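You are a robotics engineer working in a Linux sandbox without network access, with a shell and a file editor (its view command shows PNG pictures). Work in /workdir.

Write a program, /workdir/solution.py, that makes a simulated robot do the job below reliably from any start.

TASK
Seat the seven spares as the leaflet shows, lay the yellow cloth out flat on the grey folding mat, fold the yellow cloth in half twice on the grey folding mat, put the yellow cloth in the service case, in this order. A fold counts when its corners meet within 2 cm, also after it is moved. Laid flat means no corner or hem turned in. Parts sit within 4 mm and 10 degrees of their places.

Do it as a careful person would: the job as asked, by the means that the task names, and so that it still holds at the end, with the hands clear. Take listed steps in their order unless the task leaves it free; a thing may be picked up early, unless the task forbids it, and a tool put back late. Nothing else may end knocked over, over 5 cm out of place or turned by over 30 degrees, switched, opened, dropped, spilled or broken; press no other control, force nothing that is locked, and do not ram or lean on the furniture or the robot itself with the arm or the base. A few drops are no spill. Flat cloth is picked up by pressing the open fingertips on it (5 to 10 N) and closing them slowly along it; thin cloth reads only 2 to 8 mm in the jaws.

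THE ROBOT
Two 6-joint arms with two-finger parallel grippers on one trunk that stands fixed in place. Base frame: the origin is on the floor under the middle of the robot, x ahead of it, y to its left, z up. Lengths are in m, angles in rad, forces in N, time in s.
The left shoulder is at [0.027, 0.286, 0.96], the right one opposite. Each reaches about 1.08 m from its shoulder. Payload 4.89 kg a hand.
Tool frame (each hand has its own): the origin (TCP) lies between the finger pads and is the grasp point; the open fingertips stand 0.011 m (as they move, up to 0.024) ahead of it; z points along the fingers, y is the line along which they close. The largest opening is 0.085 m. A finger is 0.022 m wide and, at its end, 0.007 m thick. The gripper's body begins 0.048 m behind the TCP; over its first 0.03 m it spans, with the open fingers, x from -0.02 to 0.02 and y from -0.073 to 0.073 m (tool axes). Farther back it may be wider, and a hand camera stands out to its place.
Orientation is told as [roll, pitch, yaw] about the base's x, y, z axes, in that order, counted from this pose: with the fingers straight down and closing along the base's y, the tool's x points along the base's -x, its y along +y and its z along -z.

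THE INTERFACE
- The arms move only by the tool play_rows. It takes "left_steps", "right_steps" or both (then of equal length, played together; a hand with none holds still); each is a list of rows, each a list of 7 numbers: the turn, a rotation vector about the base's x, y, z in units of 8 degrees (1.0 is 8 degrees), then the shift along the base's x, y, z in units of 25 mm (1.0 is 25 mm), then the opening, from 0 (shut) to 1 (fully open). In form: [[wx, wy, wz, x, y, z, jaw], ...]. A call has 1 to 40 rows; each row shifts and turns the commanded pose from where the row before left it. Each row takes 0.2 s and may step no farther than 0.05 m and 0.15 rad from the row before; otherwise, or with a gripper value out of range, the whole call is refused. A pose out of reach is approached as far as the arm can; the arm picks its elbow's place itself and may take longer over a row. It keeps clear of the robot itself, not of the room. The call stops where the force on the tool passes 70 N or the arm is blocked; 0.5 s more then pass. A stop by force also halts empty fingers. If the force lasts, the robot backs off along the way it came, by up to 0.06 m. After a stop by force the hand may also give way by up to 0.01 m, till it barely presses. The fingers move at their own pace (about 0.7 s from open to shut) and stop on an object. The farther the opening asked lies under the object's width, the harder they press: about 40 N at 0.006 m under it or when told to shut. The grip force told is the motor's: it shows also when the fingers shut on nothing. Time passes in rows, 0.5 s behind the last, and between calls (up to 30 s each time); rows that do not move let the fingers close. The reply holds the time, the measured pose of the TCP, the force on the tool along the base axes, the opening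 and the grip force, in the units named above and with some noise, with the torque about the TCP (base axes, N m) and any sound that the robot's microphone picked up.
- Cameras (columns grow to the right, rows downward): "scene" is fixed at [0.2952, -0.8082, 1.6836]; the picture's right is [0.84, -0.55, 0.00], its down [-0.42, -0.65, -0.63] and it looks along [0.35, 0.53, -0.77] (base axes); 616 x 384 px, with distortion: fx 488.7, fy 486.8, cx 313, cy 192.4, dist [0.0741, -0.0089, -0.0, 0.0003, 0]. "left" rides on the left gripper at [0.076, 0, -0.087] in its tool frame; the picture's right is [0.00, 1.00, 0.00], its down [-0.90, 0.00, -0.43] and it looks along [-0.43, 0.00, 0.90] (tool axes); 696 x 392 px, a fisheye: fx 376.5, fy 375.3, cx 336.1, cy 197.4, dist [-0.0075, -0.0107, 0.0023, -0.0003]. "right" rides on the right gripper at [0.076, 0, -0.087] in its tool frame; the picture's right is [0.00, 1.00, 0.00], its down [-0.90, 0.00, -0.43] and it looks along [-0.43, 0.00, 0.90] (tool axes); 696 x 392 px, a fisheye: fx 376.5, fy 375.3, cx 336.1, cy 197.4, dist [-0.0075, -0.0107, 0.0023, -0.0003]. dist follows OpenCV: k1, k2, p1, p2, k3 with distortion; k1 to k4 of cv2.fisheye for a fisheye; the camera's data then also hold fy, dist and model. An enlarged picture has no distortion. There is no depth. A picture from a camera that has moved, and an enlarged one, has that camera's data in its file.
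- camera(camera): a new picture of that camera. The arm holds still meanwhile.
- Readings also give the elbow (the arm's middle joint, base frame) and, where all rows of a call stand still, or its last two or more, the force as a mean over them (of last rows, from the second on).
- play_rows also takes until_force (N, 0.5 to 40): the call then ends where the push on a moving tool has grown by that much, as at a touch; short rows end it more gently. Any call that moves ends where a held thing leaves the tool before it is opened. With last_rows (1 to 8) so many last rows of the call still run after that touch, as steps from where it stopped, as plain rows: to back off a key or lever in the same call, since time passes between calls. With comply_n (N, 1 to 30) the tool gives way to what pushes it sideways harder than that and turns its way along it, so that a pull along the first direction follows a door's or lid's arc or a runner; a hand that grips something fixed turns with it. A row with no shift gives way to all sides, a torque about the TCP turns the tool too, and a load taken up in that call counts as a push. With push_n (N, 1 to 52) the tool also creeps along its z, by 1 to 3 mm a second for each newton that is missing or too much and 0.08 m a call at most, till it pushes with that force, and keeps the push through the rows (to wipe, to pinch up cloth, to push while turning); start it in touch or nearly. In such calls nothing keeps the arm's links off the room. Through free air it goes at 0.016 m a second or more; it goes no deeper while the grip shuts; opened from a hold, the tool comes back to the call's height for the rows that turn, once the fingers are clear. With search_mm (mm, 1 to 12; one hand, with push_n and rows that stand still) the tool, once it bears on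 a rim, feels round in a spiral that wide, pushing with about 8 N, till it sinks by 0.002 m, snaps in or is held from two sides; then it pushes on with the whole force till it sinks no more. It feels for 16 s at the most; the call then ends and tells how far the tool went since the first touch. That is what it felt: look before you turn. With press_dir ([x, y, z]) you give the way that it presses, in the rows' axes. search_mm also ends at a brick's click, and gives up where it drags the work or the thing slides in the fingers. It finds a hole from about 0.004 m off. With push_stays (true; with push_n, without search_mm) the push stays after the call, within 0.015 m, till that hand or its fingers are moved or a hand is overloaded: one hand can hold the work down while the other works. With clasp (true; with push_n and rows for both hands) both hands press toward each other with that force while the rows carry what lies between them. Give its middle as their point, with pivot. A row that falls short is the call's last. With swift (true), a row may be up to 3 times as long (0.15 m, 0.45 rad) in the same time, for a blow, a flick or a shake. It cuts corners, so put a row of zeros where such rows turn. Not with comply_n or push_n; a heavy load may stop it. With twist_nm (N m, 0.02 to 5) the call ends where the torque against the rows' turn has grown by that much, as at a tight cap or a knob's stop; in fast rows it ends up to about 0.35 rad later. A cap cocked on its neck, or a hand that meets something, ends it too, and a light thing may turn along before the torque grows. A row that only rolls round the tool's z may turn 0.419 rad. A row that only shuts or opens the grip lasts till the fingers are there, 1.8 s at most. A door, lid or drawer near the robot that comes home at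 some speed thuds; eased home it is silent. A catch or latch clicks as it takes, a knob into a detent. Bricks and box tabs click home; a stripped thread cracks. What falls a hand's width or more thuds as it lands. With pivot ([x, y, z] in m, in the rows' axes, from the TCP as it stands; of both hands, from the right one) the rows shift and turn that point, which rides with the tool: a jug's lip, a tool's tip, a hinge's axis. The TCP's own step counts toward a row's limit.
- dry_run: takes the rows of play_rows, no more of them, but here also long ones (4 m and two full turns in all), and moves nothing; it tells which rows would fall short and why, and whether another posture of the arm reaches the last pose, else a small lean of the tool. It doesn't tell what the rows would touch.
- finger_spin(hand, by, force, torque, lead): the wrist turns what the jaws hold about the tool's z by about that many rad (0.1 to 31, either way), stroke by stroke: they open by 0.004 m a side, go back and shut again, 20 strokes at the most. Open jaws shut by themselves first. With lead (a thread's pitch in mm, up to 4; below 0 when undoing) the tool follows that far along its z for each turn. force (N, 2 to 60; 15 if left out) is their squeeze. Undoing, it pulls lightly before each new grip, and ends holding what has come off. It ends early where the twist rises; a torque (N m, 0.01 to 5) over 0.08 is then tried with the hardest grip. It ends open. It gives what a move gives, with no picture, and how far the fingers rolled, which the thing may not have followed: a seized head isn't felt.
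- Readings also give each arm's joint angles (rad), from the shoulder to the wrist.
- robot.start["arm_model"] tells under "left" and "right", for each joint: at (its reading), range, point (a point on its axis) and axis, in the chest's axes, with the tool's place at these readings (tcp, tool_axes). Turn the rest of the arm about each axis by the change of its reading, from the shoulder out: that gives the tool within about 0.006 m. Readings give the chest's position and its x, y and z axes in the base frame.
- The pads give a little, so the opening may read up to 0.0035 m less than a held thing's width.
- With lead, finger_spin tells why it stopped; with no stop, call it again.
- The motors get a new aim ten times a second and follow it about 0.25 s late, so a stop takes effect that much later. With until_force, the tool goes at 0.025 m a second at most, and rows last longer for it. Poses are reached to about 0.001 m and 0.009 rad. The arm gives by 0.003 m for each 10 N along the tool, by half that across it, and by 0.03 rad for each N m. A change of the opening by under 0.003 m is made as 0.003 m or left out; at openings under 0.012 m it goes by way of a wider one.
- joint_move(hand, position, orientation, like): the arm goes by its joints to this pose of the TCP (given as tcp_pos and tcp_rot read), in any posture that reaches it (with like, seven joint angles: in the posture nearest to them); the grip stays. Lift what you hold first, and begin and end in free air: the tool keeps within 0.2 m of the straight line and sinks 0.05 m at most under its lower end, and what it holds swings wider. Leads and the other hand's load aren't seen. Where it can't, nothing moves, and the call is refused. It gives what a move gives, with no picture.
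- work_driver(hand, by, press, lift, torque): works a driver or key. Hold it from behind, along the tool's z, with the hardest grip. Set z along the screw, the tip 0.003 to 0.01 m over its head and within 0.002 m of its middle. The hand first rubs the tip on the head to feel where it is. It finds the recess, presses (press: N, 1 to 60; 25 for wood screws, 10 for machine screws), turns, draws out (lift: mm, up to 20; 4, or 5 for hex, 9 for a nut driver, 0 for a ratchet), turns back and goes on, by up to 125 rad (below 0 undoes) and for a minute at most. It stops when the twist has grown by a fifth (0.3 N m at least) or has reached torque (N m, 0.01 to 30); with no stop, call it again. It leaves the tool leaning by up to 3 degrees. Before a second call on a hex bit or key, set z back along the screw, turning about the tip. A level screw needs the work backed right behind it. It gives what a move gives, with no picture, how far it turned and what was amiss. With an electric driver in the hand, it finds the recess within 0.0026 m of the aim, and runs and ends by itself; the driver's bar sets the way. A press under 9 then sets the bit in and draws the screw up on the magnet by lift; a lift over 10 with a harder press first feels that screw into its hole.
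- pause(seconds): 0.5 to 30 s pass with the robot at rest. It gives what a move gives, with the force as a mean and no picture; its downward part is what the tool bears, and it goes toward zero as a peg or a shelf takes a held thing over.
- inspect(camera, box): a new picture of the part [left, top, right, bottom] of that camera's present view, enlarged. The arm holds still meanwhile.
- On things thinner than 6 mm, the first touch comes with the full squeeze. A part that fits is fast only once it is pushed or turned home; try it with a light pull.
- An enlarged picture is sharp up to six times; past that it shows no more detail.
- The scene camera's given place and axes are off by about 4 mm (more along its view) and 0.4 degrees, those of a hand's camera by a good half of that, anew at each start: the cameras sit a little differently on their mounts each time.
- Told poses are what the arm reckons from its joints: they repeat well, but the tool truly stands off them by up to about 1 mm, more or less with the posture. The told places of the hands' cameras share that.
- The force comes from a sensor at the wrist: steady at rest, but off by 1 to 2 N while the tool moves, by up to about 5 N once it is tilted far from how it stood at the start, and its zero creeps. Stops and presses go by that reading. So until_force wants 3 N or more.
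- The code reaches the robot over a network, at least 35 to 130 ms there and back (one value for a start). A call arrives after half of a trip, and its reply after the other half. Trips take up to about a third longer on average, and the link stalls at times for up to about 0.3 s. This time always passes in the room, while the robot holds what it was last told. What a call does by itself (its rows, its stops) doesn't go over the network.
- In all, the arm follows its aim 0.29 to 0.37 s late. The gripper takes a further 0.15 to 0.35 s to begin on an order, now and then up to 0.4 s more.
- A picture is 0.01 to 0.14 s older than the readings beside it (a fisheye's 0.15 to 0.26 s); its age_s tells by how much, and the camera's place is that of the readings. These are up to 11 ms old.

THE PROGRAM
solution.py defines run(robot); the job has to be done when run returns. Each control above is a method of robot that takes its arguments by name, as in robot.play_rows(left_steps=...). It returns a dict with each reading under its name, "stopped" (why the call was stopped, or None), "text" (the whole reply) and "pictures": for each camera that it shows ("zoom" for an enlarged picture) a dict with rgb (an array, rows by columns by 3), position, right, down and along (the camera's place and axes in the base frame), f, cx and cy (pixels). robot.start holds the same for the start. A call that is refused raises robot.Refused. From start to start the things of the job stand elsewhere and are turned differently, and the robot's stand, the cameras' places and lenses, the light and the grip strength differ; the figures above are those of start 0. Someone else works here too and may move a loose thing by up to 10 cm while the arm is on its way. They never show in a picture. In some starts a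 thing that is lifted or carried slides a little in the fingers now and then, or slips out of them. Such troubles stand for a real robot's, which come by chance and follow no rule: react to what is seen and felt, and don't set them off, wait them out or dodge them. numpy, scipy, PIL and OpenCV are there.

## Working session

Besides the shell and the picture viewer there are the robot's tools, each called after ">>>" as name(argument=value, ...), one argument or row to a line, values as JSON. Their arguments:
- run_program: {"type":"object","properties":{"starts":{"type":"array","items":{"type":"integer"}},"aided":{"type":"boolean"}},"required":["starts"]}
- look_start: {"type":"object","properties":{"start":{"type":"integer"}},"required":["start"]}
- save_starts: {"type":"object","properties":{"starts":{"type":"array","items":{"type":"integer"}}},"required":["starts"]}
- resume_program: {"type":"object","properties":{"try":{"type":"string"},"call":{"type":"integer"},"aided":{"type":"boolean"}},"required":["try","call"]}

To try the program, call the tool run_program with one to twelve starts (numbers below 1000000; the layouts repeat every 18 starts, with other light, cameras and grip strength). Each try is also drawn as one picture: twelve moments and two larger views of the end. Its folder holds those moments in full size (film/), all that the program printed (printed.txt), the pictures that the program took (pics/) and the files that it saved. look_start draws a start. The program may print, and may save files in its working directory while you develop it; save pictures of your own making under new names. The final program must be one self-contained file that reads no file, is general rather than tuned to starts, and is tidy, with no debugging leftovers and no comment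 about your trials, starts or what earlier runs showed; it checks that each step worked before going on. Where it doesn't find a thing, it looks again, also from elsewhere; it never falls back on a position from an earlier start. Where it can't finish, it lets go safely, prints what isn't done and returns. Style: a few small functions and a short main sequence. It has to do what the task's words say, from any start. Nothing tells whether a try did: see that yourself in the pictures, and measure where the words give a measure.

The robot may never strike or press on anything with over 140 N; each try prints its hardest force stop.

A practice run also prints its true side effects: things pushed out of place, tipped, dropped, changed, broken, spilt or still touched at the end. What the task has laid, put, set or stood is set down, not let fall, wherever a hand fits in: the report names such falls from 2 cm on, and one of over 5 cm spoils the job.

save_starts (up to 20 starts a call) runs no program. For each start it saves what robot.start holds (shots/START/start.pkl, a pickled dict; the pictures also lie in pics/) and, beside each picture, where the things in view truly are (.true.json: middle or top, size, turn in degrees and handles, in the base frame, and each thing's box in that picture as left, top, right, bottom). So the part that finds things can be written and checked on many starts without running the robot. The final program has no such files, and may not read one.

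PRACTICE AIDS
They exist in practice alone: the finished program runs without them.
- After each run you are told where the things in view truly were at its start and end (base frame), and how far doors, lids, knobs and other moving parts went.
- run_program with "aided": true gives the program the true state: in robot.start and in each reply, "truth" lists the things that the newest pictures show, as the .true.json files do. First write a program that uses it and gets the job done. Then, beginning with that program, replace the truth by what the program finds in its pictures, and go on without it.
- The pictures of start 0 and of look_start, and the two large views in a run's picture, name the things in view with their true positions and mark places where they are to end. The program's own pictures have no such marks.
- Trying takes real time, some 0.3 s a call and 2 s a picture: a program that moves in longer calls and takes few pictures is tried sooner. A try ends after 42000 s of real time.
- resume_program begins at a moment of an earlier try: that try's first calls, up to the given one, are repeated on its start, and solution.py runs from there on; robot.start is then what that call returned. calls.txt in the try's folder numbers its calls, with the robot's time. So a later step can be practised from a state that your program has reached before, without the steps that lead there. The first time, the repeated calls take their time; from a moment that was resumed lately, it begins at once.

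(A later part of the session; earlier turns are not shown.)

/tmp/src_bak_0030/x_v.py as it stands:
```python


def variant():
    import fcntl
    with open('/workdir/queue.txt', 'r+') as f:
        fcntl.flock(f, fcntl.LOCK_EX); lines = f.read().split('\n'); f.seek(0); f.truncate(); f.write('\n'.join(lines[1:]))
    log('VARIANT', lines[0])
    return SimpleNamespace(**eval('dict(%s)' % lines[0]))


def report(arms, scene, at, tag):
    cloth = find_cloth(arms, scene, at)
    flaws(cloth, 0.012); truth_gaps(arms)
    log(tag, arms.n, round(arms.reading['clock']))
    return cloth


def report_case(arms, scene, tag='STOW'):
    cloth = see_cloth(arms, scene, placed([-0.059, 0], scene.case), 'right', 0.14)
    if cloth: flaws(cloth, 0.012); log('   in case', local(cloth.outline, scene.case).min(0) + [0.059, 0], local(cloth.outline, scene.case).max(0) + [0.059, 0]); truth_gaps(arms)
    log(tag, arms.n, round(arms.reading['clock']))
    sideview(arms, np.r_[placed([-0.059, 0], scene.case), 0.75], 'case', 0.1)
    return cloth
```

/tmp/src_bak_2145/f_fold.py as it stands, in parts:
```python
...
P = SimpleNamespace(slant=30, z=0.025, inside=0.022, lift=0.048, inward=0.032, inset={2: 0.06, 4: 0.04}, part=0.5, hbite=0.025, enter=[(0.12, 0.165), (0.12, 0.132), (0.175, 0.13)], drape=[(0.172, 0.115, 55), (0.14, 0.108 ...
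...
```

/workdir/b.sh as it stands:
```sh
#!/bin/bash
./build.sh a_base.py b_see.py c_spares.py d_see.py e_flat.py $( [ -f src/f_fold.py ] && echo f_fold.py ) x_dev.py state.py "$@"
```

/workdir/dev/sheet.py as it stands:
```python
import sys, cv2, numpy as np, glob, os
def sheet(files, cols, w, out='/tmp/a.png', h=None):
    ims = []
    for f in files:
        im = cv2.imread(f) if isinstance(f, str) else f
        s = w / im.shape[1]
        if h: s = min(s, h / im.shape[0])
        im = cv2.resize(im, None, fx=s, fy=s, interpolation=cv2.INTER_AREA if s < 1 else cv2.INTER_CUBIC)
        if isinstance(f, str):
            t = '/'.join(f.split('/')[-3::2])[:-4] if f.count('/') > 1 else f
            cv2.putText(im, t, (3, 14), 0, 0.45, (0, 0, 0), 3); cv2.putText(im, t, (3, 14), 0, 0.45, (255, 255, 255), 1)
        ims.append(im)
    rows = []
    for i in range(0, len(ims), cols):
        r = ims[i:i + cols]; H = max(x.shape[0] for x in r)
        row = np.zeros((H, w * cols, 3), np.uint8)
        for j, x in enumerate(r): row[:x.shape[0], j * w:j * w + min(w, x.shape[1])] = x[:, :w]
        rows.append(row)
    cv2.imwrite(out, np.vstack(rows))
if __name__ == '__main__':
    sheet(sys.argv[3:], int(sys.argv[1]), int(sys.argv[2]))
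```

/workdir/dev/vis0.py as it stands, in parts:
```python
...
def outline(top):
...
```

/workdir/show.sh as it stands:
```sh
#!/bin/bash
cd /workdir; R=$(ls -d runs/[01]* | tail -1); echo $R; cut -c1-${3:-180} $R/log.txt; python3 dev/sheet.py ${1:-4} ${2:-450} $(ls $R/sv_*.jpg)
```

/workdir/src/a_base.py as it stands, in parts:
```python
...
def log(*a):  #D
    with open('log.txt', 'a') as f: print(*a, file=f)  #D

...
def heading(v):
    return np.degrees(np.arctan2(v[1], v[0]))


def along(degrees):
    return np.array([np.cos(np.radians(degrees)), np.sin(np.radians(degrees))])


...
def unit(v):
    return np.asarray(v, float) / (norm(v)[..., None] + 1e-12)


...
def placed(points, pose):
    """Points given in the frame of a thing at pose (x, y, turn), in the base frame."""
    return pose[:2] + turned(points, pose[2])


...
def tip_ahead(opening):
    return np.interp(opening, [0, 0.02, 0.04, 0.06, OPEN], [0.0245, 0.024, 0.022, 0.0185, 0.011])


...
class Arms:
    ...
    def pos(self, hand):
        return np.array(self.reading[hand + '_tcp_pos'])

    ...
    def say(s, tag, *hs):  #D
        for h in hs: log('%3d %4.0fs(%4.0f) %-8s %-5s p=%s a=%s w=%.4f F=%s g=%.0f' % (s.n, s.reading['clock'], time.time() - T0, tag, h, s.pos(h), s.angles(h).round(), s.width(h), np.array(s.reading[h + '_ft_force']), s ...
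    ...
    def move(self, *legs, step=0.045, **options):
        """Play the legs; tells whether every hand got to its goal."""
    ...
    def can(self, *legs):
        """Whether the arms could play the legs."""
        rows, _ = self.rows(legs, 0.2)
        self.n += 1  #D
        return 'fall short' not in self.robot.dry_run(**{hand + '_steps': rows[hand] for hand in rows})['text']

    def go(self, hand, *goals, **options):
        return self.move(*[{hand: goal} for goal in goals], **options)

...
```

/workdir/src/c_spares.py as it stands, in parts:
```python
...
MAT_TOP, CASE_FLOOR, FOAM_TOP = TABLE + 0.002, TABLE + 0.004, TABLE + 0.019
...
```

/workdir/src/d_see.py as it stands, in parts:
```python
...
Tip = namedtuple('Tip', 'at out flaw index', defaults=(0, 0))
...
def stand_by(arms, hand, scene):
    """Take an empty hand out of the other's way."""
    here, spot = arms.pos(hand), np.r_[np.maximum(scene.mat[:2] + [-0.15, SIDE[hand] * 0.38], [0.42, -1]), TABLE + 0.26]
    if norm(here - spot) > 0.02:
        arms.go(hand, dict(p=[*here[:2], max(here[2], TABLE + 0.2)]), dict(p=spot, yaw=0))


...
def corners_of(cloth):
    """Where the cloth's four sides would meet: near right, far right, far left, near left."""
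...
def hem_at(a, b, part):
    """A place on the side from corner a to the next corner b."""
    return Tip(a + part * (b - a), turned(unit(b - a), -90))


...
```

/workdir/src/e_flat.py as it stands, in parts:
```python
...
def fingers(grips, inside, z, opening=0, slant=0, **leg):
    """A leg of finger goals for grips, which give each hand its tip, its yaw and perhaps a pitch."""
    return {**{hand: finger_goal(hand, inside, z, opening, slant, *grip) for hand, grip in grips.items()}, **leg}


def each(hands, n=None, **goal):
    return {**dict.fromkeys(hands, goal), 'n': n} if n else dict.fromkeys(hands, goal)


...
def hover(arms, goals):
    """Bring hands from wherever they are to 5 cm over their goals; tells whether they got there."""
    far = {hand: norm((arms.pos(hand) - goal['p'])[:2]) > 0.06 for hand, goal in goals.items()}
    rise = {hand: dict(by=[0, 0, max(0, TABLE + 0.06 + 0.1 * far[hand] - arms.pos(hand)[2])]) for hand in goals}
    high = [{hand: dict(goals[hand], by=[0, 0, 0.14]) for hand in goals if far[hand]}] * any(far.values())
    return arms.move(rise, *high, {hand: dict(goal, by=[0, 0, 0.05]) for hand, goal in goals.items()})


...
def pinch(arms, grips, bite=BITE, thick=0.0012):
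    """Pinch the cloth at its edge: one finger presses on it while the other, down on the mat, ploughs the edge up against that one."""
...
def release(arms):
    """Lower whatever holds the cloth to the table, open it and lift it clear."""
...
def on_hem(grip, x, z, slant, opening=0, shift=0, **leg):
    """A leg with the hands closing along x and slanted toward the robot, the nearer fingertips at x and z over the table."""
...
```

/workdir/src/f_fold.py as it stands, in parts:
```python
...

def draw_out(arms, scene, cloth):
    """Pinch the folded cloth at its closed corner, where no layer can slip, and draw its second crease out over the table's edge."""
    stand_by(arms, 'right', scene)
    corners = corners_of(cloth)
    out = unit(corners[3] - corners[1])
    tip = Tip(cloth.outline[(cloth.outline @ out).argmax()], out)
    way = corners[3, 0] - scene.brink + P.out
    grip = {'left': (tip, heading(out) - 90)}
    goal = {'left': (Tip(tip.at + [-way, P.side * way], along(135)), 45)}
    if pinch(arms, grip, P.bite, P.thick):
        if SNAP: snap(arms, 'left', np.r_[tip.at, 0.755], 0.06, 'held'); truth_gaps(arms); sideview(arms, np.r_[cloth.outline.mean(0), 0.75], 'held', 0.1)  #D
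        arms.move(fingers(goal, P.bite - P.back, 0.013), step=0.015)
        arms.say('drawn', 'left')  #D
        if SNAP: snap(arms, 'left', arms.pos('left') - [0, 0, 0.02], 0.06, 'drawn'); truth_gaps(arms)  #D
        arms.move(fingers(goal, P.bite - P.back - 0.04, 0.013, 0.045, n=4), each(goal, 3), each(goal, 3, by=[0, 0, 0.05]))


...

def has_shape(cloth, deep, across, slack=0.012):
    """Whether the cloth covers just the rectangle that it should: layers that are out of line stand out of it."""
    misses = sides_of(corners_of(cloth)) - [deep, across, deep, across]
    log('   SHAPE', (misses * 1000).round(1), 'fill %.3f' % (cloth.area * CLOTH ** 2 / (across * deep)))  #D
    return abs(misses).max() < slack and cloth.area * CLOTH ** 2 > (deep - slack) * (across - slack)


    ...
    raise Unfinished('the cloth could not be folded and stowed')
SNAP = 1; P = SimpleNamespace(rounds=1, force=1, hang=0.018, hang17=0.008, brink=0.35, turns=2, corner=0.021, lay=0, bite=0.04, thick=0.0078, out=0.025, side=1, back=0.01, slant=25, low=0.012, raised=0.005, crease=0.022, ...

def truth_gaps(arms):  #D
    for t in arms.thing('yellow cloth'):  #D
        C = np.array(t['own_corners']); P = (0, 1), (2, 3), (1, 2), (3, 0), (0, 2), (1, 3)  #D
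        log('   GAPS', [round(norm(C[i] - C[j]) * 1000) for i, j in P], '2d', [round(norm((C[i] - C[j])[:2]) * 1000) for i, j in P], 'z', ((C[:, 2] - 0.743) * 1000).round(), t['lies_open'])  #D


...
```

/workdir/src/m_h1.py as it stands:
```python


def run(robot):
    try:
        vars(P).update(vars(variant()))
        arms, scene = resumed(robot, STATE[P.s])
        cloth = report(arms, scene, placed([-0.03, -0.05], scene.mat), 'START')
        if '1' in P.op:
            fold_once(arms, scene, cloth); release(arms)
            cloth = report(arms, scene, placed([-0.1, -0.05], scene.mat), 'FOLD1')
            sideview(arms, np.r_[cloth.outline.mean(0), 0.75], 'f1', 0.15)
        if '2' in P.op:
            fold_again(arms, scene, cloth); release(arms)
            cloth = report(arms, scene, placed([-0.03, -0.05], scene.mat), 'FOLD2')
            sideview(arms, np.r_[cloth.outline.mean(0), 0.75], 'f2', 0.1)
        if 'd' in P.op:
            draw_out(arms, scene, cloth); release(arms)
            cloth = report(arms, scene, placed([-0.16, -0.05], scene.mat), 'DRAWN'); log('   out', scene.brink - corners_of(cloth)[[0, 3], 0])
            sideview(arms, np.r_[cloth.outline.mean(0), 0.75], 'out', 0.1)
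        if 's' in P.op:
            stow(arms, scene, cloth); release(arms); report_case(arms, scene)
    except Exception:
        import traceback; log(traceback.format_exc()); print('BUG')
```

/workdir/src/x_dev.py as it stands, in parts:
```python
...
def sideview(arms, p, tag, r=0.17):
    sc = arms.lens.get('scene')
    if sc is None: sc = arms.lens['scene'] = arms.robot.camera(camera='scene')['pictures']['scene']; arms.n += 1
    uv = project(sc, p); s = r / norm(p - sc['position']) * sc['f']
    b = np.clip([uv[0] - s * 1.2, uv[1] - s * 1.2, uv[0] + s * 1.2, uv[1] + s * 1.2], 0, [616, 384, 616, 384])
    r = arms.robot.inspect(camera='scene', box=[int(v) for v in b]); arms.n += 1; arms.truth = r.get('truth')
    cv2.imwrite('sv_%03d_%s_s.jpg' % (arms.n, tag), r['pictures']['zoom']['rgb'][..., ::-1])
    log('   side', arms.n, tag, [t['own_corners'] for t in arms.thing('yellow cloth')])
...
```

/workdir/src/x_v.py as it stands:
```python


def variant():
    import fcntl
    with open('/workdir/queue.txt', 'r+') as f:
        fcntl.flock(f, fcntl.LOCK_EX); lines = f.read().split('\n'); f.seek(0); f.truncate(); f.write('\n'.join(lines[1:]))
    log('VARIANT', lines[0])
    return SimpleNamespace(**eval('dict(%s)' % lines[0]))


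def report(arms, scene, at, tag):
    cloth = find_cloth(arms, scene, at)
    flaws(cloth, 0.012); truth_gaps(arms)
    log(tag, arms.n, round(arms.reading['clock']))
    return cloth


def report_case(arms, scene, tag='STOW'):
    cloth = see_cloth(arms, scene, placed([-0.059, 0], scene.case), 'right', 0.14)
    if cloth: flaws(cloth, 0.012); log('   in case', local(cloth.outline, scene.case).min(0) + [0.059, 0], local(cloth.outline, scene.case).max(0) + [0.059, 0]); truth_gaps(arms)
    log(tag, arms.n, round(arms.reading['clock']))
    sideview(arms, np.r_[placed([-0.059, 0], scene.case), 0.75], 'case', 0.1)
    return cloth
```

View /tmp/a.png

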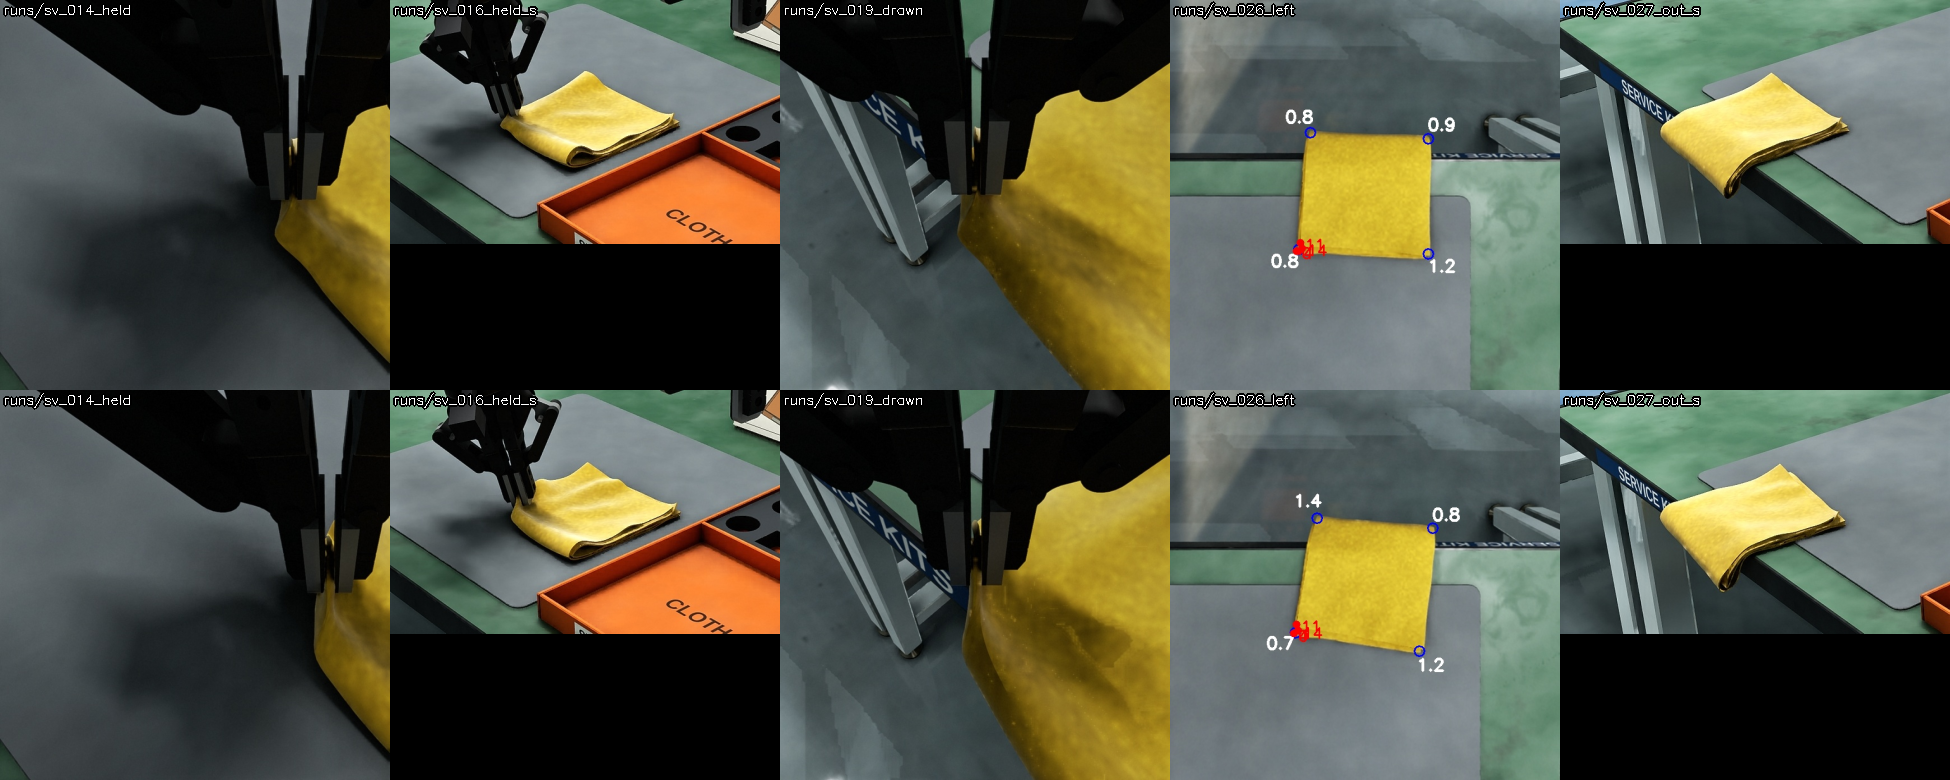

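```bash
cd /workdir && python3 - <<'E'
p='src/m_h1.py'; s=open(p).read()
s=s.replace("    except Exception:","""        if 'r' in P.op:
            stand_by(arms, 'left', scene)
            for m in (0.638, 0.143), (0.688, 0.193), (0.738, 0.193), (0.788, 0.143), (0.688, 0.093), (0.788, -0.007):
                y = m[1] + np.clip(0.03 - 0.3 * m[1], -0.005, 0.03) + 0.057; b = m[0] - 0.218
                log(m, round(y, 3), [(pitch, next((sl for sl in range(50, 0, -5) if arms.can(*[on_hem({'right': (y, pitch, side)}, b - 0.045, z, sl, 0.06) for z in (0.03, -0.024)])), 0)) for side, pitch in ((1, 0), (1, -15), (-1, 0), (-1, 15))])
    except Exception:""")
open(p,'w').write(s)
p='src/f_fold.py'; s=open(p).read()
s=s.replace("bite=0.04, thick=0.0078, out=0.025, side=1, back=0.01,","bite=0.032, thick=0.005, out=0.018, side=1, back=0.004,")
open(p,'w').write(s)
E
./b.sh x_v.py m_h1.py && cat > queue.txt <<'E'
s=103, op='dsr'
E
```

```text
1707 solution.py
```

>>> resume_program(
  try="107_start103",
  call=216,
  aided=true,
)

```text
start 103: the program ran to its end; ended at 502 s after 88 calls; force stops 0; side effects: none; picture: runs/113_start103/film.png
truly, at the start (base frame, m): oil bottle middle [0.629, -0.302, 0.782], turned 110.0 degrees; grease pot middle [0.757, -0.445, 0.762], turned -88.0 degrees; filter cartridge middle [0.938, -0.156, 0.764], turned -130.0 degrees; spare relay middle [0.847, -0.306, 0.762], turned -53.0 degrees; shock absorber middle [0.693, -0.402, 0.77], turned -120.0 degrees; suction cup middle [0.921, -0.241, 0.761], turned -131.0 degrees; suction cup middle [0.77, -0.298, 0.761], turned 11.0 degrees; yellow cloth middle [0.667, 0.476, 0.757], its own corners [[0.698, 0.539, 0.741], [0.663, 0.471, 0.741], [0.618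, 0.352, 0.748], [0.591, 0.523, 0.741]], 27% lying open; grey folding mat top [0.738, 0.193, 0.742], turned -90.0 degrees; case top [0.661, -0.1, 0.744], turned -90.0 degrees; service case middle [0.72, -0.1, 0.752], turned -90.0 degrees
truly, at the end (base frame, m): oil bottle middle [0.629, -0.302, 0.782], turned 110.0 degrees; grease pot middle [0.757, -0.445, 0.762], turned -88.0 degrees; filter cartridge middle [0.938, -0.156, 0.764], turned -130.0 degrees; spare relay middle [0.847, -0.306, 0.762], turned -53.0 degrees; shock absorber middle [0.693, -0.402, 0.77], turned -120.0 degrees; suction cup middle [0.921, -0.241, 0.761], turned -131.0 degrees; suction cup middle [0.77, -0.298, 0.761], turned 11.0 degrees; yellow cloth middle [0.664, -0.112, 0.748], its own corners [[0.722, -0.036, 0.745], [0.731, -0.056, 0.758], [0.735, -0.062, 0.755], [0.726, -0.045, 0.745]], 27% lying open; grey folding mat top [0.738, 0.193, 0.742], turned -90.0 degrees; case top [0.661, -0.1, 0.744], turned -90.0 degrees; service case middle [0.72, -0.1, 0.752], turned -90.0 degrees; yellow plug middle [0.712, 0.864, 0.747], turned -90.0 degrees
```

```bash
cd /workdir && ./show.sh 5 390 200 | grep -v "snap\|side \|cloth \|flaws"
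```

```text
runs/113_start103
VARIANT s=103, op='dsr'
   GAPS [9, 13, 4, 3, 10, 12] 2d [1, 4, 4, 1, 4, 0] z [ 3. 12. 12.  0.] 0.26
START 5 432
   edge left [0.8]
 11  442s(  26) shut     left  p=[0.6577 0.1681 0.7672] a=[ 44.  -0. -14.] w=0.0029 F=[ 1.2 -1.   7.2] g=23
 12  443s(  30) pinch    left  p=[0.658  0.169  0.7743] a=[ 44.  -0. -14.] w=0.0029 F=[ 0.7 -0.6 -0.4] g=24
   GAPS [11, 15, 6, 4, 12, 14] 2d [7, 10, 6, 1, 10, 6] z [ 4. 13. 11.  0.] 0.25
 17  448s(  50) drawn    left  p=[0.5219 0.2991 0.7801] a=[45. -0.  0.] w=0.0029 F=[ 1.  -0.2 -0.1] g=24
   GAPS [11, 15, 6, 4, 12, 15] 2d [6, 11, 6, 2, 10, 8] z [ 4. 13. 11.  0.] 0.25
   GAPS [10, 15, 5, 4, 11, 15] 2d [5, 9, 5, 2, 8, 7] z [ 4. 13. 12.  0.] 0.26
DRAWN 26 458
   out [0.024  0.0218]
   case 0.63 [ 0.7196 -0.1013 -0.111 ]
 36  478s(  82) faces45  right p=[0.5033 0.2495 0.7651] a=[-90.  -0.  45.] w=0.0112 F=[ 1.4  1.3 -0.2] g=24
 40  485s( 103) hung     right p=[0.6606 0.1086 0.9052] a=[-0.  0.  0.] w=0.0040 F=[ 0.3 -0.1 -0.4] g=8
 43  492s( 128) stowed   right p=[ 0.6606 -0.1617  0.7799] a=[-0. -0. 25.] w=0.0040 F=[0.2 0.3 1.6] g=8
   in case [-0.0715 -0.0851] [0.0801 0.0655]
   GAPS [25, 22, 8, 10, 31, 18] 2d [22, 19, 7, 10, 29, 12] z [ 2. 15. 12.  2.] 0.27
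STOW 49 500
(0.638, 0.143) 0.195 [(0, 40), (-15, 40), (0, 40), (15, 40)]
(0.688, 0.193) 0.245 [(0, 40), (-15, 50), (0, 40), (15, 50)]
(0.738, 0.193) 0.245 [(0, 50), (-15, 50), (0, 50), (15, 50)]
(0.788, 0.143) 0.195 [(0, 50), (-15, 50), (0, 50), (15, 50)]
(0.688, 0.093) 0.152 [(0, 50), (-15, 45), (0, 50), (15, 45)]
(0.788, -0.007) 0.08 [(0, 50), (-15, 50), (0, 50), (15, 50)]
```

View /tmp/a.png

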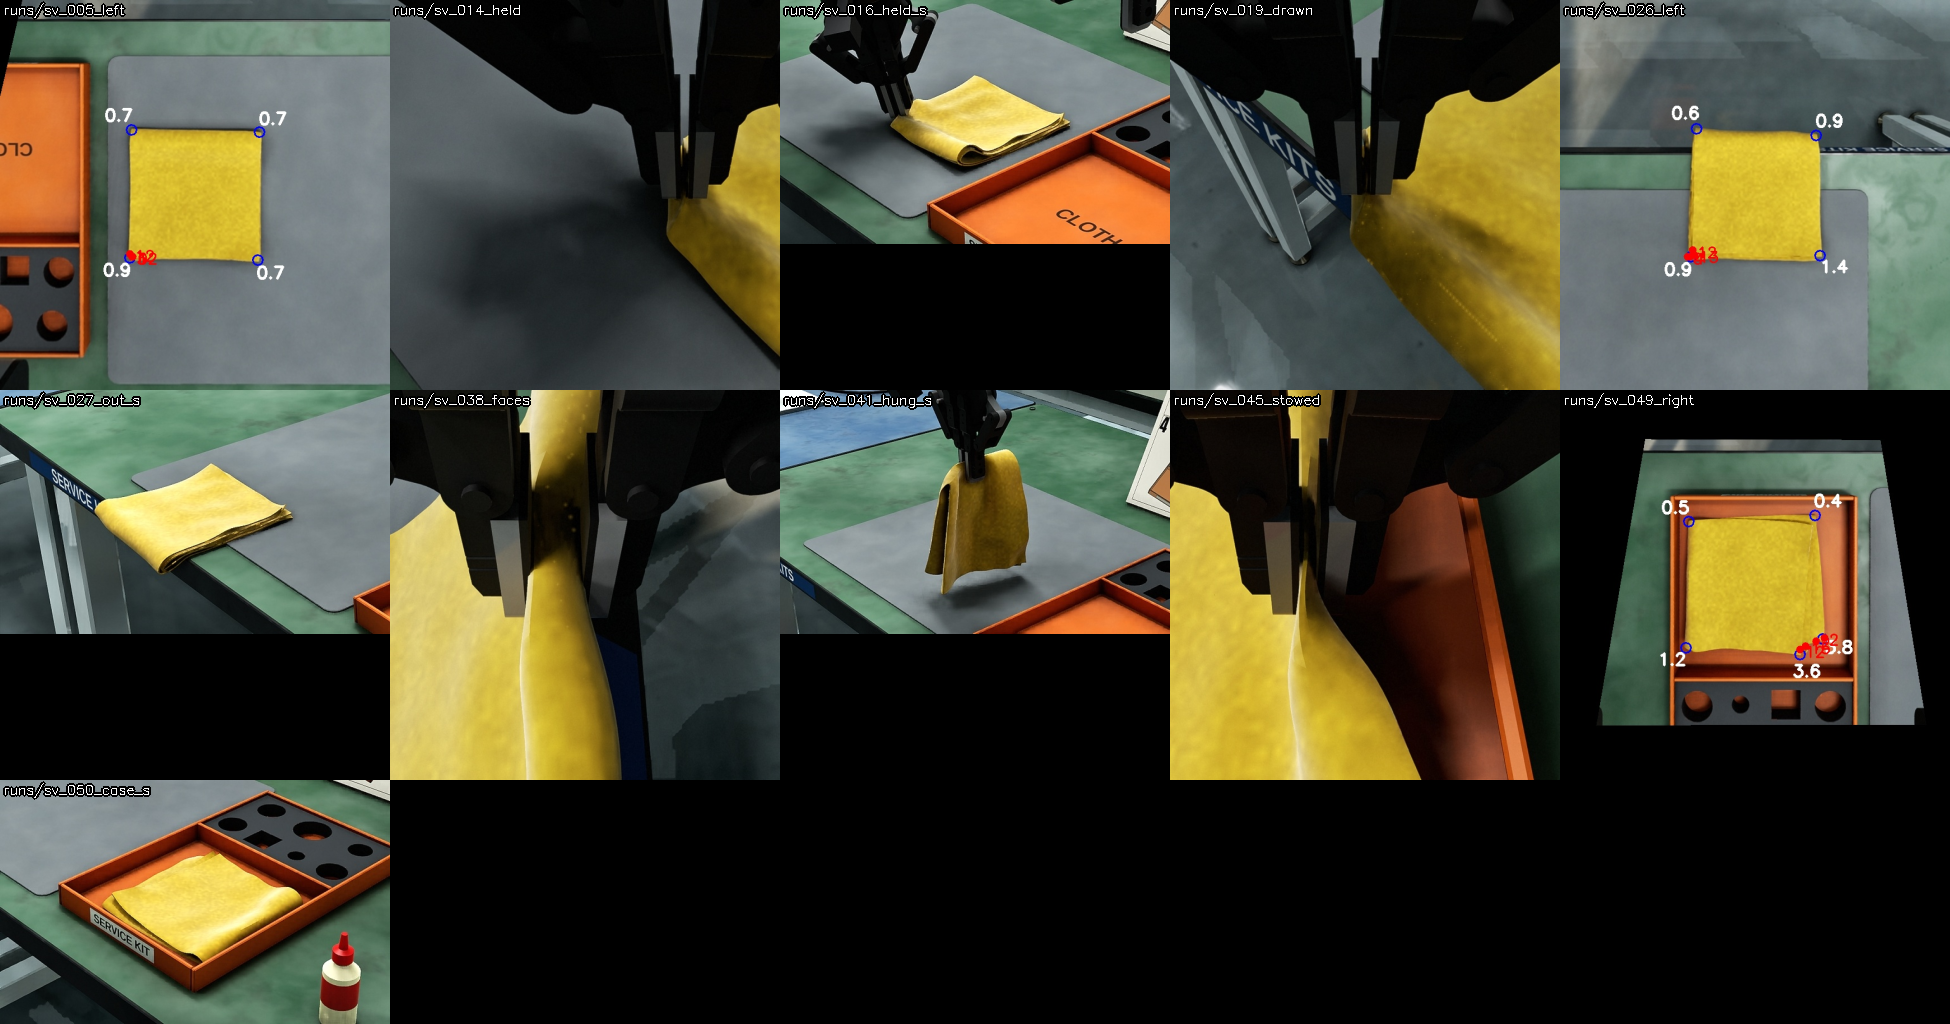

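```bash
cd /workdir && python3 - <<'E'
p='src/f_fold.py'; s=open(p).read()
a=s.index('def draw_out')
s=s[:a]+'''def press_crease(arms, scene, cloth):
    """Press the round second crease flat, which also draws the halves level."""
    stand_by(arms, 'right', scene)
    for part, opening in P.press:
        tip = hem_at(*corners_of(cloth)[[3, 0]], part)
        over = dict(p=[*tip.at - P.inside * tip.out, MAT_TOP + 0.012 + tip_ahead(opening)], yaw=heading(-tip.out), w=opening)
        hover(arms, {'left': dict(over, p=np.add(over['p'], [0, 0, -0.02]))})
        arms.go('left', over, step=0.008)
        arms.move(each(['left'], 8), push_n=P.pn)
        arms.say('pressed', 'left')  #D
        if SNAP: sideview(arms, np.r_[tip.at + [0.03, 0], 0.75], 'press', 0.08); truth_gaps(arms)  #D
        arms.move(each(['left'], 2, by=[0, 0, 0.03]))


'''+s[a:]
s=s.replace("out=0.018, side=1,","out=0.018, press=[(0.5, 0.08), (0.5, 0.02)], inside=0.008, pn=10, side=1,")
open(p,'w').write(s)
p='src/m_h1.py'; s=open(p).read()
s=s.replace("        if 'd' in P.op:","""        if 'p' in P.op:
            press_crease(arms, scene, cloth)
            cloth = report(arms, scene, placed([-0.03, -0.05], scene.mat), 'PRESSED')
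            sideview(arms, np.r_[cloth.outline.mean(0), 0.75], 'pressed', 0.1)
        if 'd' in P.op:""")
open(p,'w').write(s)
E
./b.sh x_v.py m_h1.py && cat > queue.txt <<'E'
s=103, op='pds'
E
```

```text
1725 solution.py
```

>>> resume_program(
  try="107_start103",
  call=216,
  aided=true,
)

```text
start 103: the program ran to its end; ended at 520 s after 64 calls; force stops 0; side effects: none; picture: runs/114_start103/film.png
truly, at the start (base frame, m): oil bottle middle [0.629, -0.302, 0.782], turned 110.0 degrees; grease pot middle [0.757, -0.445, 0.762], turned -88.0 degrees; filter cartridge middle [0.938, -0.156, 0.764], turned -130.0 degrees; spare relay middle [0.847, -0.306, 0.762], turned -53.0 degrees; shock absorber middle [0.693, -0.402, 0.77], turned -120.0 degrees; suction cup middle [0.921, -0.241, 0.761], turned -131.0 degrees; suction cup middle [0.77, -0.298, 0.761], turned 11.0 degrees; yellow cloth middle [0.667, 0.476, 0.757], its own corners [[0.698, 0.539, 0.741], [0.663, 0.471, 0.741], [0.618, 0.352, 0.748], [0.591, 0.523, 0.741]], 27% lying open; grey folding mat top [0.738, 0.193, 0.742], turned -90.0 degrees; case top [0.661, -0.1, 0.744], turned -90.0 degrees; service case middle [0.72, -0.1, 0.752], turned -90.0 degrees
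truly, at the end (base frame, m): oil bottle middle [0.629, -0.302, 0.782], turned 110.0 degrees; grease pot middle [0.757, -0.445, 0.762], turned -88.0 degrees; filter cartridge middle [0.938, -0.156, 0.764], turned -130.0 degrees; spare relay middle [0.847, -0.306, 0.762], turned -53.0 degrees; shock absorber middle [0.693, -0.402, 0.77], turned -120.0 degrees; suction cup middle [0.921, -0.241, 0.761], turned -131.0 degrees; suction cup middle [0.77, -0.298, 0.761], turned 11.0 degrees; yellow cloth middle [0.658, -0.097, 0.748], its own corners [[0.719, -0.021, 0.748], [0.702, -0.021, 0.758], [0.729, -0.048, 0.753], [0.72, -0.026, 0.745]], 27% lying open; grey folding mat top [0.738, 0.193, 0.742], turned -90.0 degrees; case top [0.661, -0.1, 0.744], turned -90.0 degrees; service case middle [0.72, -0.1, 0.752], turned -90.0 degrees; yellow plug middle [0.712, 0.864, 0.747], turned -90.0 degrees
```

```bash
cd /workdir && ./show.sh 5 390 200 | grep -v "snap\|side \|cloth \|flaws"
```

```text
runs/114_start103
VARIANT s=103, op='pds'
   GAPS [9, 13, 4, 3, 10, 12] 2d [1, 4, 4, 1, 4, 0] z [ 3. 12. 12.  0.] 0.26
START 5 432
  8  438s(  18) pressed  left  p=[0.648  0.1108 0.7584] a=[-0.  0. -0.] w=0.0821 F=[-1.6 -0.1 10. ] g=4
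   GAPS [9, 13, 4, 3, 10, 12] 2d [1, 4, 4, 1, 4, 0] z [ 3. 12. 12.  0.] 0.26
  STOPPED 11 stopped in row 2 (left hand): the held thing left the tool; the commanded pose is now the measured one
 14  445s(  40) pressed  left  p=[0.6482 0.1108 0.7707] a=[-1.  0.  0.] w=0.0205 F=[-1.2  0.6 10.5] g=0
   GAPS [9, 13, 4, 3, 10, 12] 2d [1, 4, 4, 1, 4, 1] z [ 3. 12. 12.  0.] 0.26
   GAPS [9, 13, 4, 3, 10, 12] 2d [1, 4, 4, 1, 4, 0] z [ 3. 12. 12.  0.] 0.26
PRESSED 19 450
   edge left [0.4]
 26  461s(  68) shut     left  p=[0.6571 0.1688 0.7669] a=[ 45.  -0. -14.] w=0.0025 F=[-0.3  0.1  7.3] g=24
 27  462s(  73) pinch    left  p=[0.6568 0.1686 0.7747] a=[ 45.  -0. -13.] w=0.0025 F=[ 0.8 -0.2 -0.8] g=24
   GAPS [11, 14, 7, 4, 11, 15] 2d [5, 9, 6, 1, 9, 4] z [ 4. 14. 11.  0.] 0.25
 31  467s( 109) drawn    left  p=[0.5231 0.2988 0.78  ] a=[45. -0.  0.] w=0.0022 F=[0.5 0.1 0. ] g=23
   GAPS [13, 16, 9, 4, 15, 16] 2d [8, 14, 8, 1, 14, 9] z [ 4. 14.  9.  0.] 0.25
   GAPS [13, 15, 8, 4, 13, 16] 2d [8, 10, 8, 1, 11, 7] z [ 4. 14. 11.  0.] 0.27
DRAWN 40 477
   out [0.0127 0.0143]
   case 0.61 [ 0.7195 -0.1013 -0.111 ]
 50  498s( 154) faces45  right p=[0.5025 0.2445 0.7644] a=[-90.   0.  45.] w=0.0115 F=[1.3 1.4 0.3] g=24
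 54  505s( 179) hung     right p=[0.6613 0.1086 0.9077] a=[-0. -0.  0.] w=0.0032 F=[ 0.4 -0.1 -0.5] g=5
 57  512s( 209) stowed   right p=[ 0.6603 -0.1617  0.779 ] a=[-0. -0. 25.] w=0.0032 F=[-0.1  1.1  1. ] g=5
   in case [-0.0781 -0.0725] [0.0725 0.0823]
   GAPS [20, 25, 39, 6, 29, 23] 2d [17, 24, 38, 5, 29, 19] z [ 5. 15. 10.  2.] 0.27
STOW 63 520
```

View /tmp/a.png

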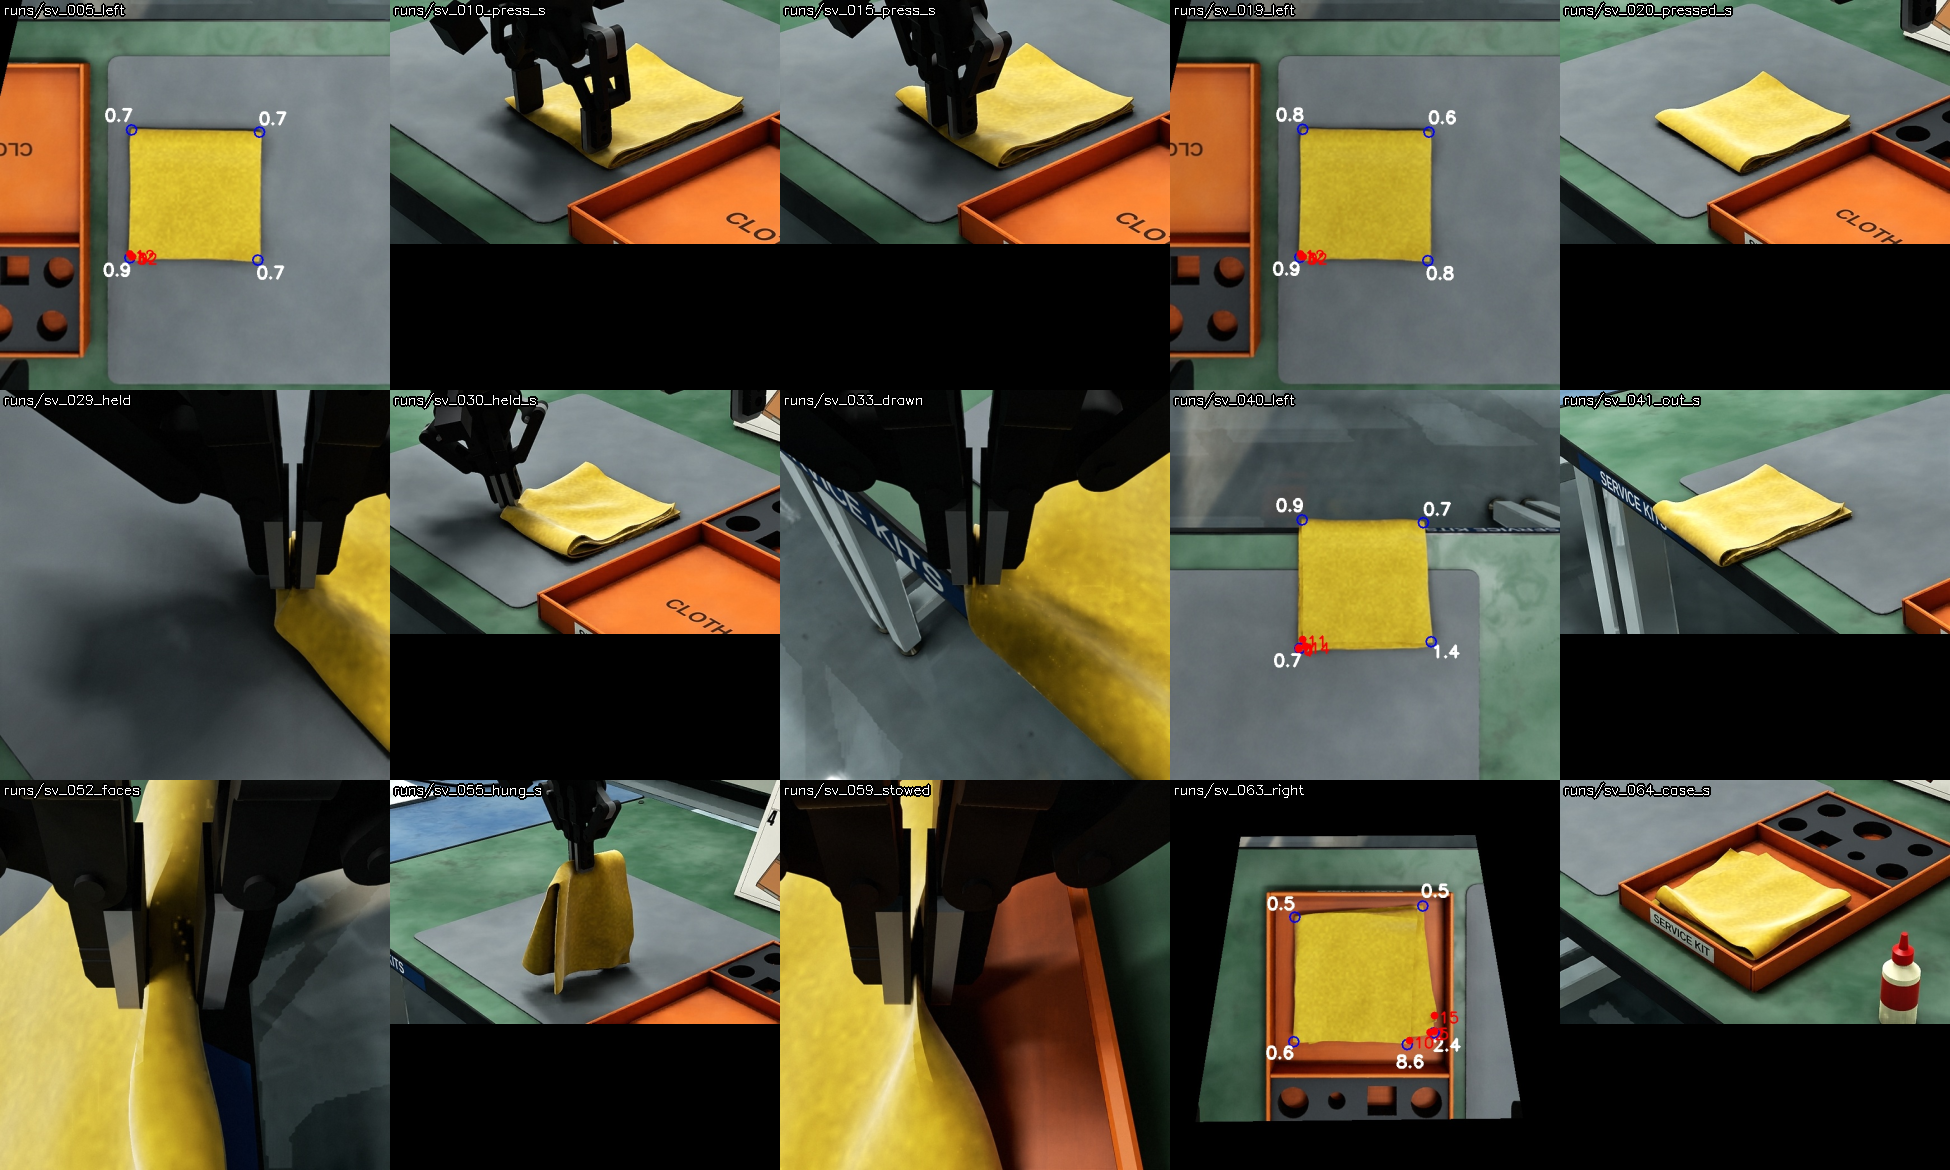

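```bash
cd /workdir && python3 - <<'E'
p='src/f_fold.py'; s=open(p).read()
a=s.index('def has_shape')
s=s[:a]+'''def stow_corner(arms, scene, cloth):
    stand_by(arms, 'left', scene)
    corners = corners_of(cloth)
    out = unit(corners[3] - corners[1])
    tip = Tip(cloth.outline[(cloth.outline @ out).argmax()], out)
    grip = {'right': (tip, heading(out) - 90)}
    goal = {'right': (Tip(placed([-0.059 - P.fin, P.fin], scene.case), along(scene.case[2] + 135)), scene.case[2] + 45)}
    if pinch(arms, grip, P.bite, P.thick):
        arms.move(fingers(grip, 0.05, 0.06), fingers(grip, 0.1, 0.14), fingers(grip, 0.15, 0.21), step=0.015)
        arms.say('hung', 'right'); sideview(arms, arms.pos('right') - [0, 0, 0.11], 'hung', 0.13); truth_gaps(arms)
        arms.move(fingers(goal, P.lay_path[0][0], 0.21), step=0.02)
        for inside, z, slant in P.lay_path:
            arms.move(fingers(goal, inside, z, 0, slant), step=0.012)
            arms.say('lay', 'right'); sideview(arms, np.r_[placed([-0.059, 0], scene.case), 0.8], 'lay', 0.14); truth_gaps(arms)
        arms.move(each(goal, w=0.03), each(goal, 4), each(goal, 6, by=[*0.01 * goal['right'][0].out, 0.06]))


'''+s[a:]
s=s.replace("out=0.018, press=","fin=0.075, lay_path=[(0.21, 0.18, 20), (0.15, 0.135, 20), (0.09, 0.08, 20), (0.035, 0.015, 20)], out=0.018, press=")
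open(p,'w').write(s)
p='src/m_h1.py'; s=open(p).read()
s=s.replace("        if 'd' in P.op:","""        if 'c' in P.op:
            stow_corner(arms, scene, cloth); release(arms); report_case(arms, scene)
        if 'd' in P.op:""")
open(p,'w').write(s)
E
./b.sh x_v.py m_h1.py && cat > queue.txt <<'E'
s=103, op='c', bite=0.04
E
```

```text
1744 solution.py
```

>>> resume_program(
  try="107_start103",
  call=216,
  aided=true,
)

```text
start 103: the program ran to its end; ended at 470 s after 30 calls; force stops 0; side effects: none; picture: runs/115_start103/film.png
truly, at the start (base frame, m): oil bottle middle [0.629, -0.302, 0.782], turned 110.0 degrees; grease pot middle [0.757, -0.445, 0.762], turned -88.0 degrees; filter cartridge middle [0.938, -0.156, 0.764], turned -130.0 degrees; spare relay middle [0.847, -0.306, 0.762], turned -53.0 degrees; shock absorber middle [0.693, -0.402, 0.77], turned -120.0 degrees; suction cup middle [0.921, -0.241, 0.761], turned -131.0 degrees; suction cup middle [0.77, -0.298, 0.761], turned 11.0 degrees; yellow cloth middle [0.667, 0.476, 0.757], its own corners [[0.698, 0.539, 0.741], [0.663, 0.471, 0.741], [0.618, 0.352, 0.748], [0.591, 0.523, 0.741]], 27% lying open; grey folding mat top [0.738, 0.193, 0.742], turned -90.0 degrees; case top [0.661, -0.1, 0.744], turned -90.0 degrees; service case middle [0.72, -0.1, 0.752], turned -90.0 degrees
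truly, at the end (base frame, m): oil bottle middle [0.629, -0.302, 0.782], turned 110.0 degrees; grease pot middle [0.757, -0.445, 0.762], turned -88.0 degrees; filter cartridge middle [0.938, -0.156, 0.764], turned -130.0 degrees; spare relay middle [0.847, -0.306, 0.762], turned -53.0 degrees; shock absorber middle [0.693, -0.402, 0.77], turned -120.0 degrees; suction cup middle [0.921, -0.241, 0.761], turned -131.0 degrees; suction cup middle [0.77, -0.298, 0.761], turned 11.0 degrees; yellow cloth middle [0.636, -0.096, 0.753], its own corners [[0.699, -0.147, 0.747], [0.693, -0.154, 0.761], [0.685, -0.161, 0.757], [0.677, -0.145, 0.745]], 23% lying open; grey folding mat top [0.738, 0.193, 0.742], turned -90.0 degrees; case top [0.661, -0.1, 0.744], turned -90.0 degrees; service case middle [0.72, -0.1, 0.752], turned -90.0 degrees; yellow plug middle [0.712, 0.864, 0.747], turned -90.0 degrees
```

```bash
cd /workdir && ./show.sh 4 480 200 | grep -v "snap\|side \|cloth \|flaws"
```

```text
runs/115_start103
VARIANT s=103, op='c', bite=0.04
   GAPS [9, 13, 4, 3, 10, 12] 2d [1, 4, 4, 1, 4, 0] z [ 3. 12. 12.  0.] 0.26
START 5 432
   edge right [-0.8]
 12  446s(  31) shut     right p=[0.6632 0.1613 0.7674] a=[ 44.  -0. -13.] w=0.0036 F=[-1.4 -0.2  6.2] g=24
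 13  447s(  36) pinch    right p=[0.6634 0.1607 0.7746] a=[ 44.  -0. -13.] w=0.0036 F=[ 0.3  0.5 -0.7] g=24
 14  451s(  59) hung     right p=[0.7463 0.0727 0.9765] a=[44.  0.  0.] w=0.0036 F=[-0.5  0.2 -0.3] g=24
   GAPS [15, 20, 12, 11, 22, 19] 2d [14, 17, 11, 11, 20, 18] z [49. 52. 58. 47.] 0.11
 18  456s(  86) lay      right p=[ 0.7276 -0.1687  0.9473] a=[ 45.   0. -20.] w=0.0036 F=[0.4 0.  0.1] g=24
   GAPS [16, 21, 13, 15, 24, 19] 2d [15, 15, 11, 15, 22, 17] z [19. 23. 29. 15.] 0.1
 20  458s(  99) lay      right p=[ 0.6852 -0.1261  0.9028] a=[ 45.   0. -20.] w=0.0036 F=[0.5 0.  0.2] g=24
   GAPS [12, 20, 14, 22, 20, 24] 2d [9, 20, 12, 22, 20, 22] z [ 3. 10.  4.  2.] 0.1
 22  460s( 111) lay      right p=[ 0.6434 -0.0836  0.847 ] a=[ 45.   0. -20.] w=0.0036 F=[0.4 0.  0.4] g=24
   GAPS [13, 19, 12, 22, 20, 24] 2d [9, 17, 11, 22, 19, 20] z [ 5. 15.  9.  2.] 0.12
 24  463s( 124) lay      right p=[ 0.6043 -0.0444  0.7824] a=[ 45.  -0. -20.] w=0.0036 F=[ 0.8 -0.4  0.1] g=24
   GAPS [15, 22, 12, 22, 21, 25] 2d [8, 18, 11, 22, 19, 19] z [ 5. 18. 14.  2.] 0.2
   in case [-0.0865 -0.0642] [0.0647 0.0773]
   GAPS [17, 22, 11, 22, 22, 24] 2d [9, 18, 11, 22, 20, 18] z [ 4. 18. 14.  2.] 0.23
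STOW 29 470
```

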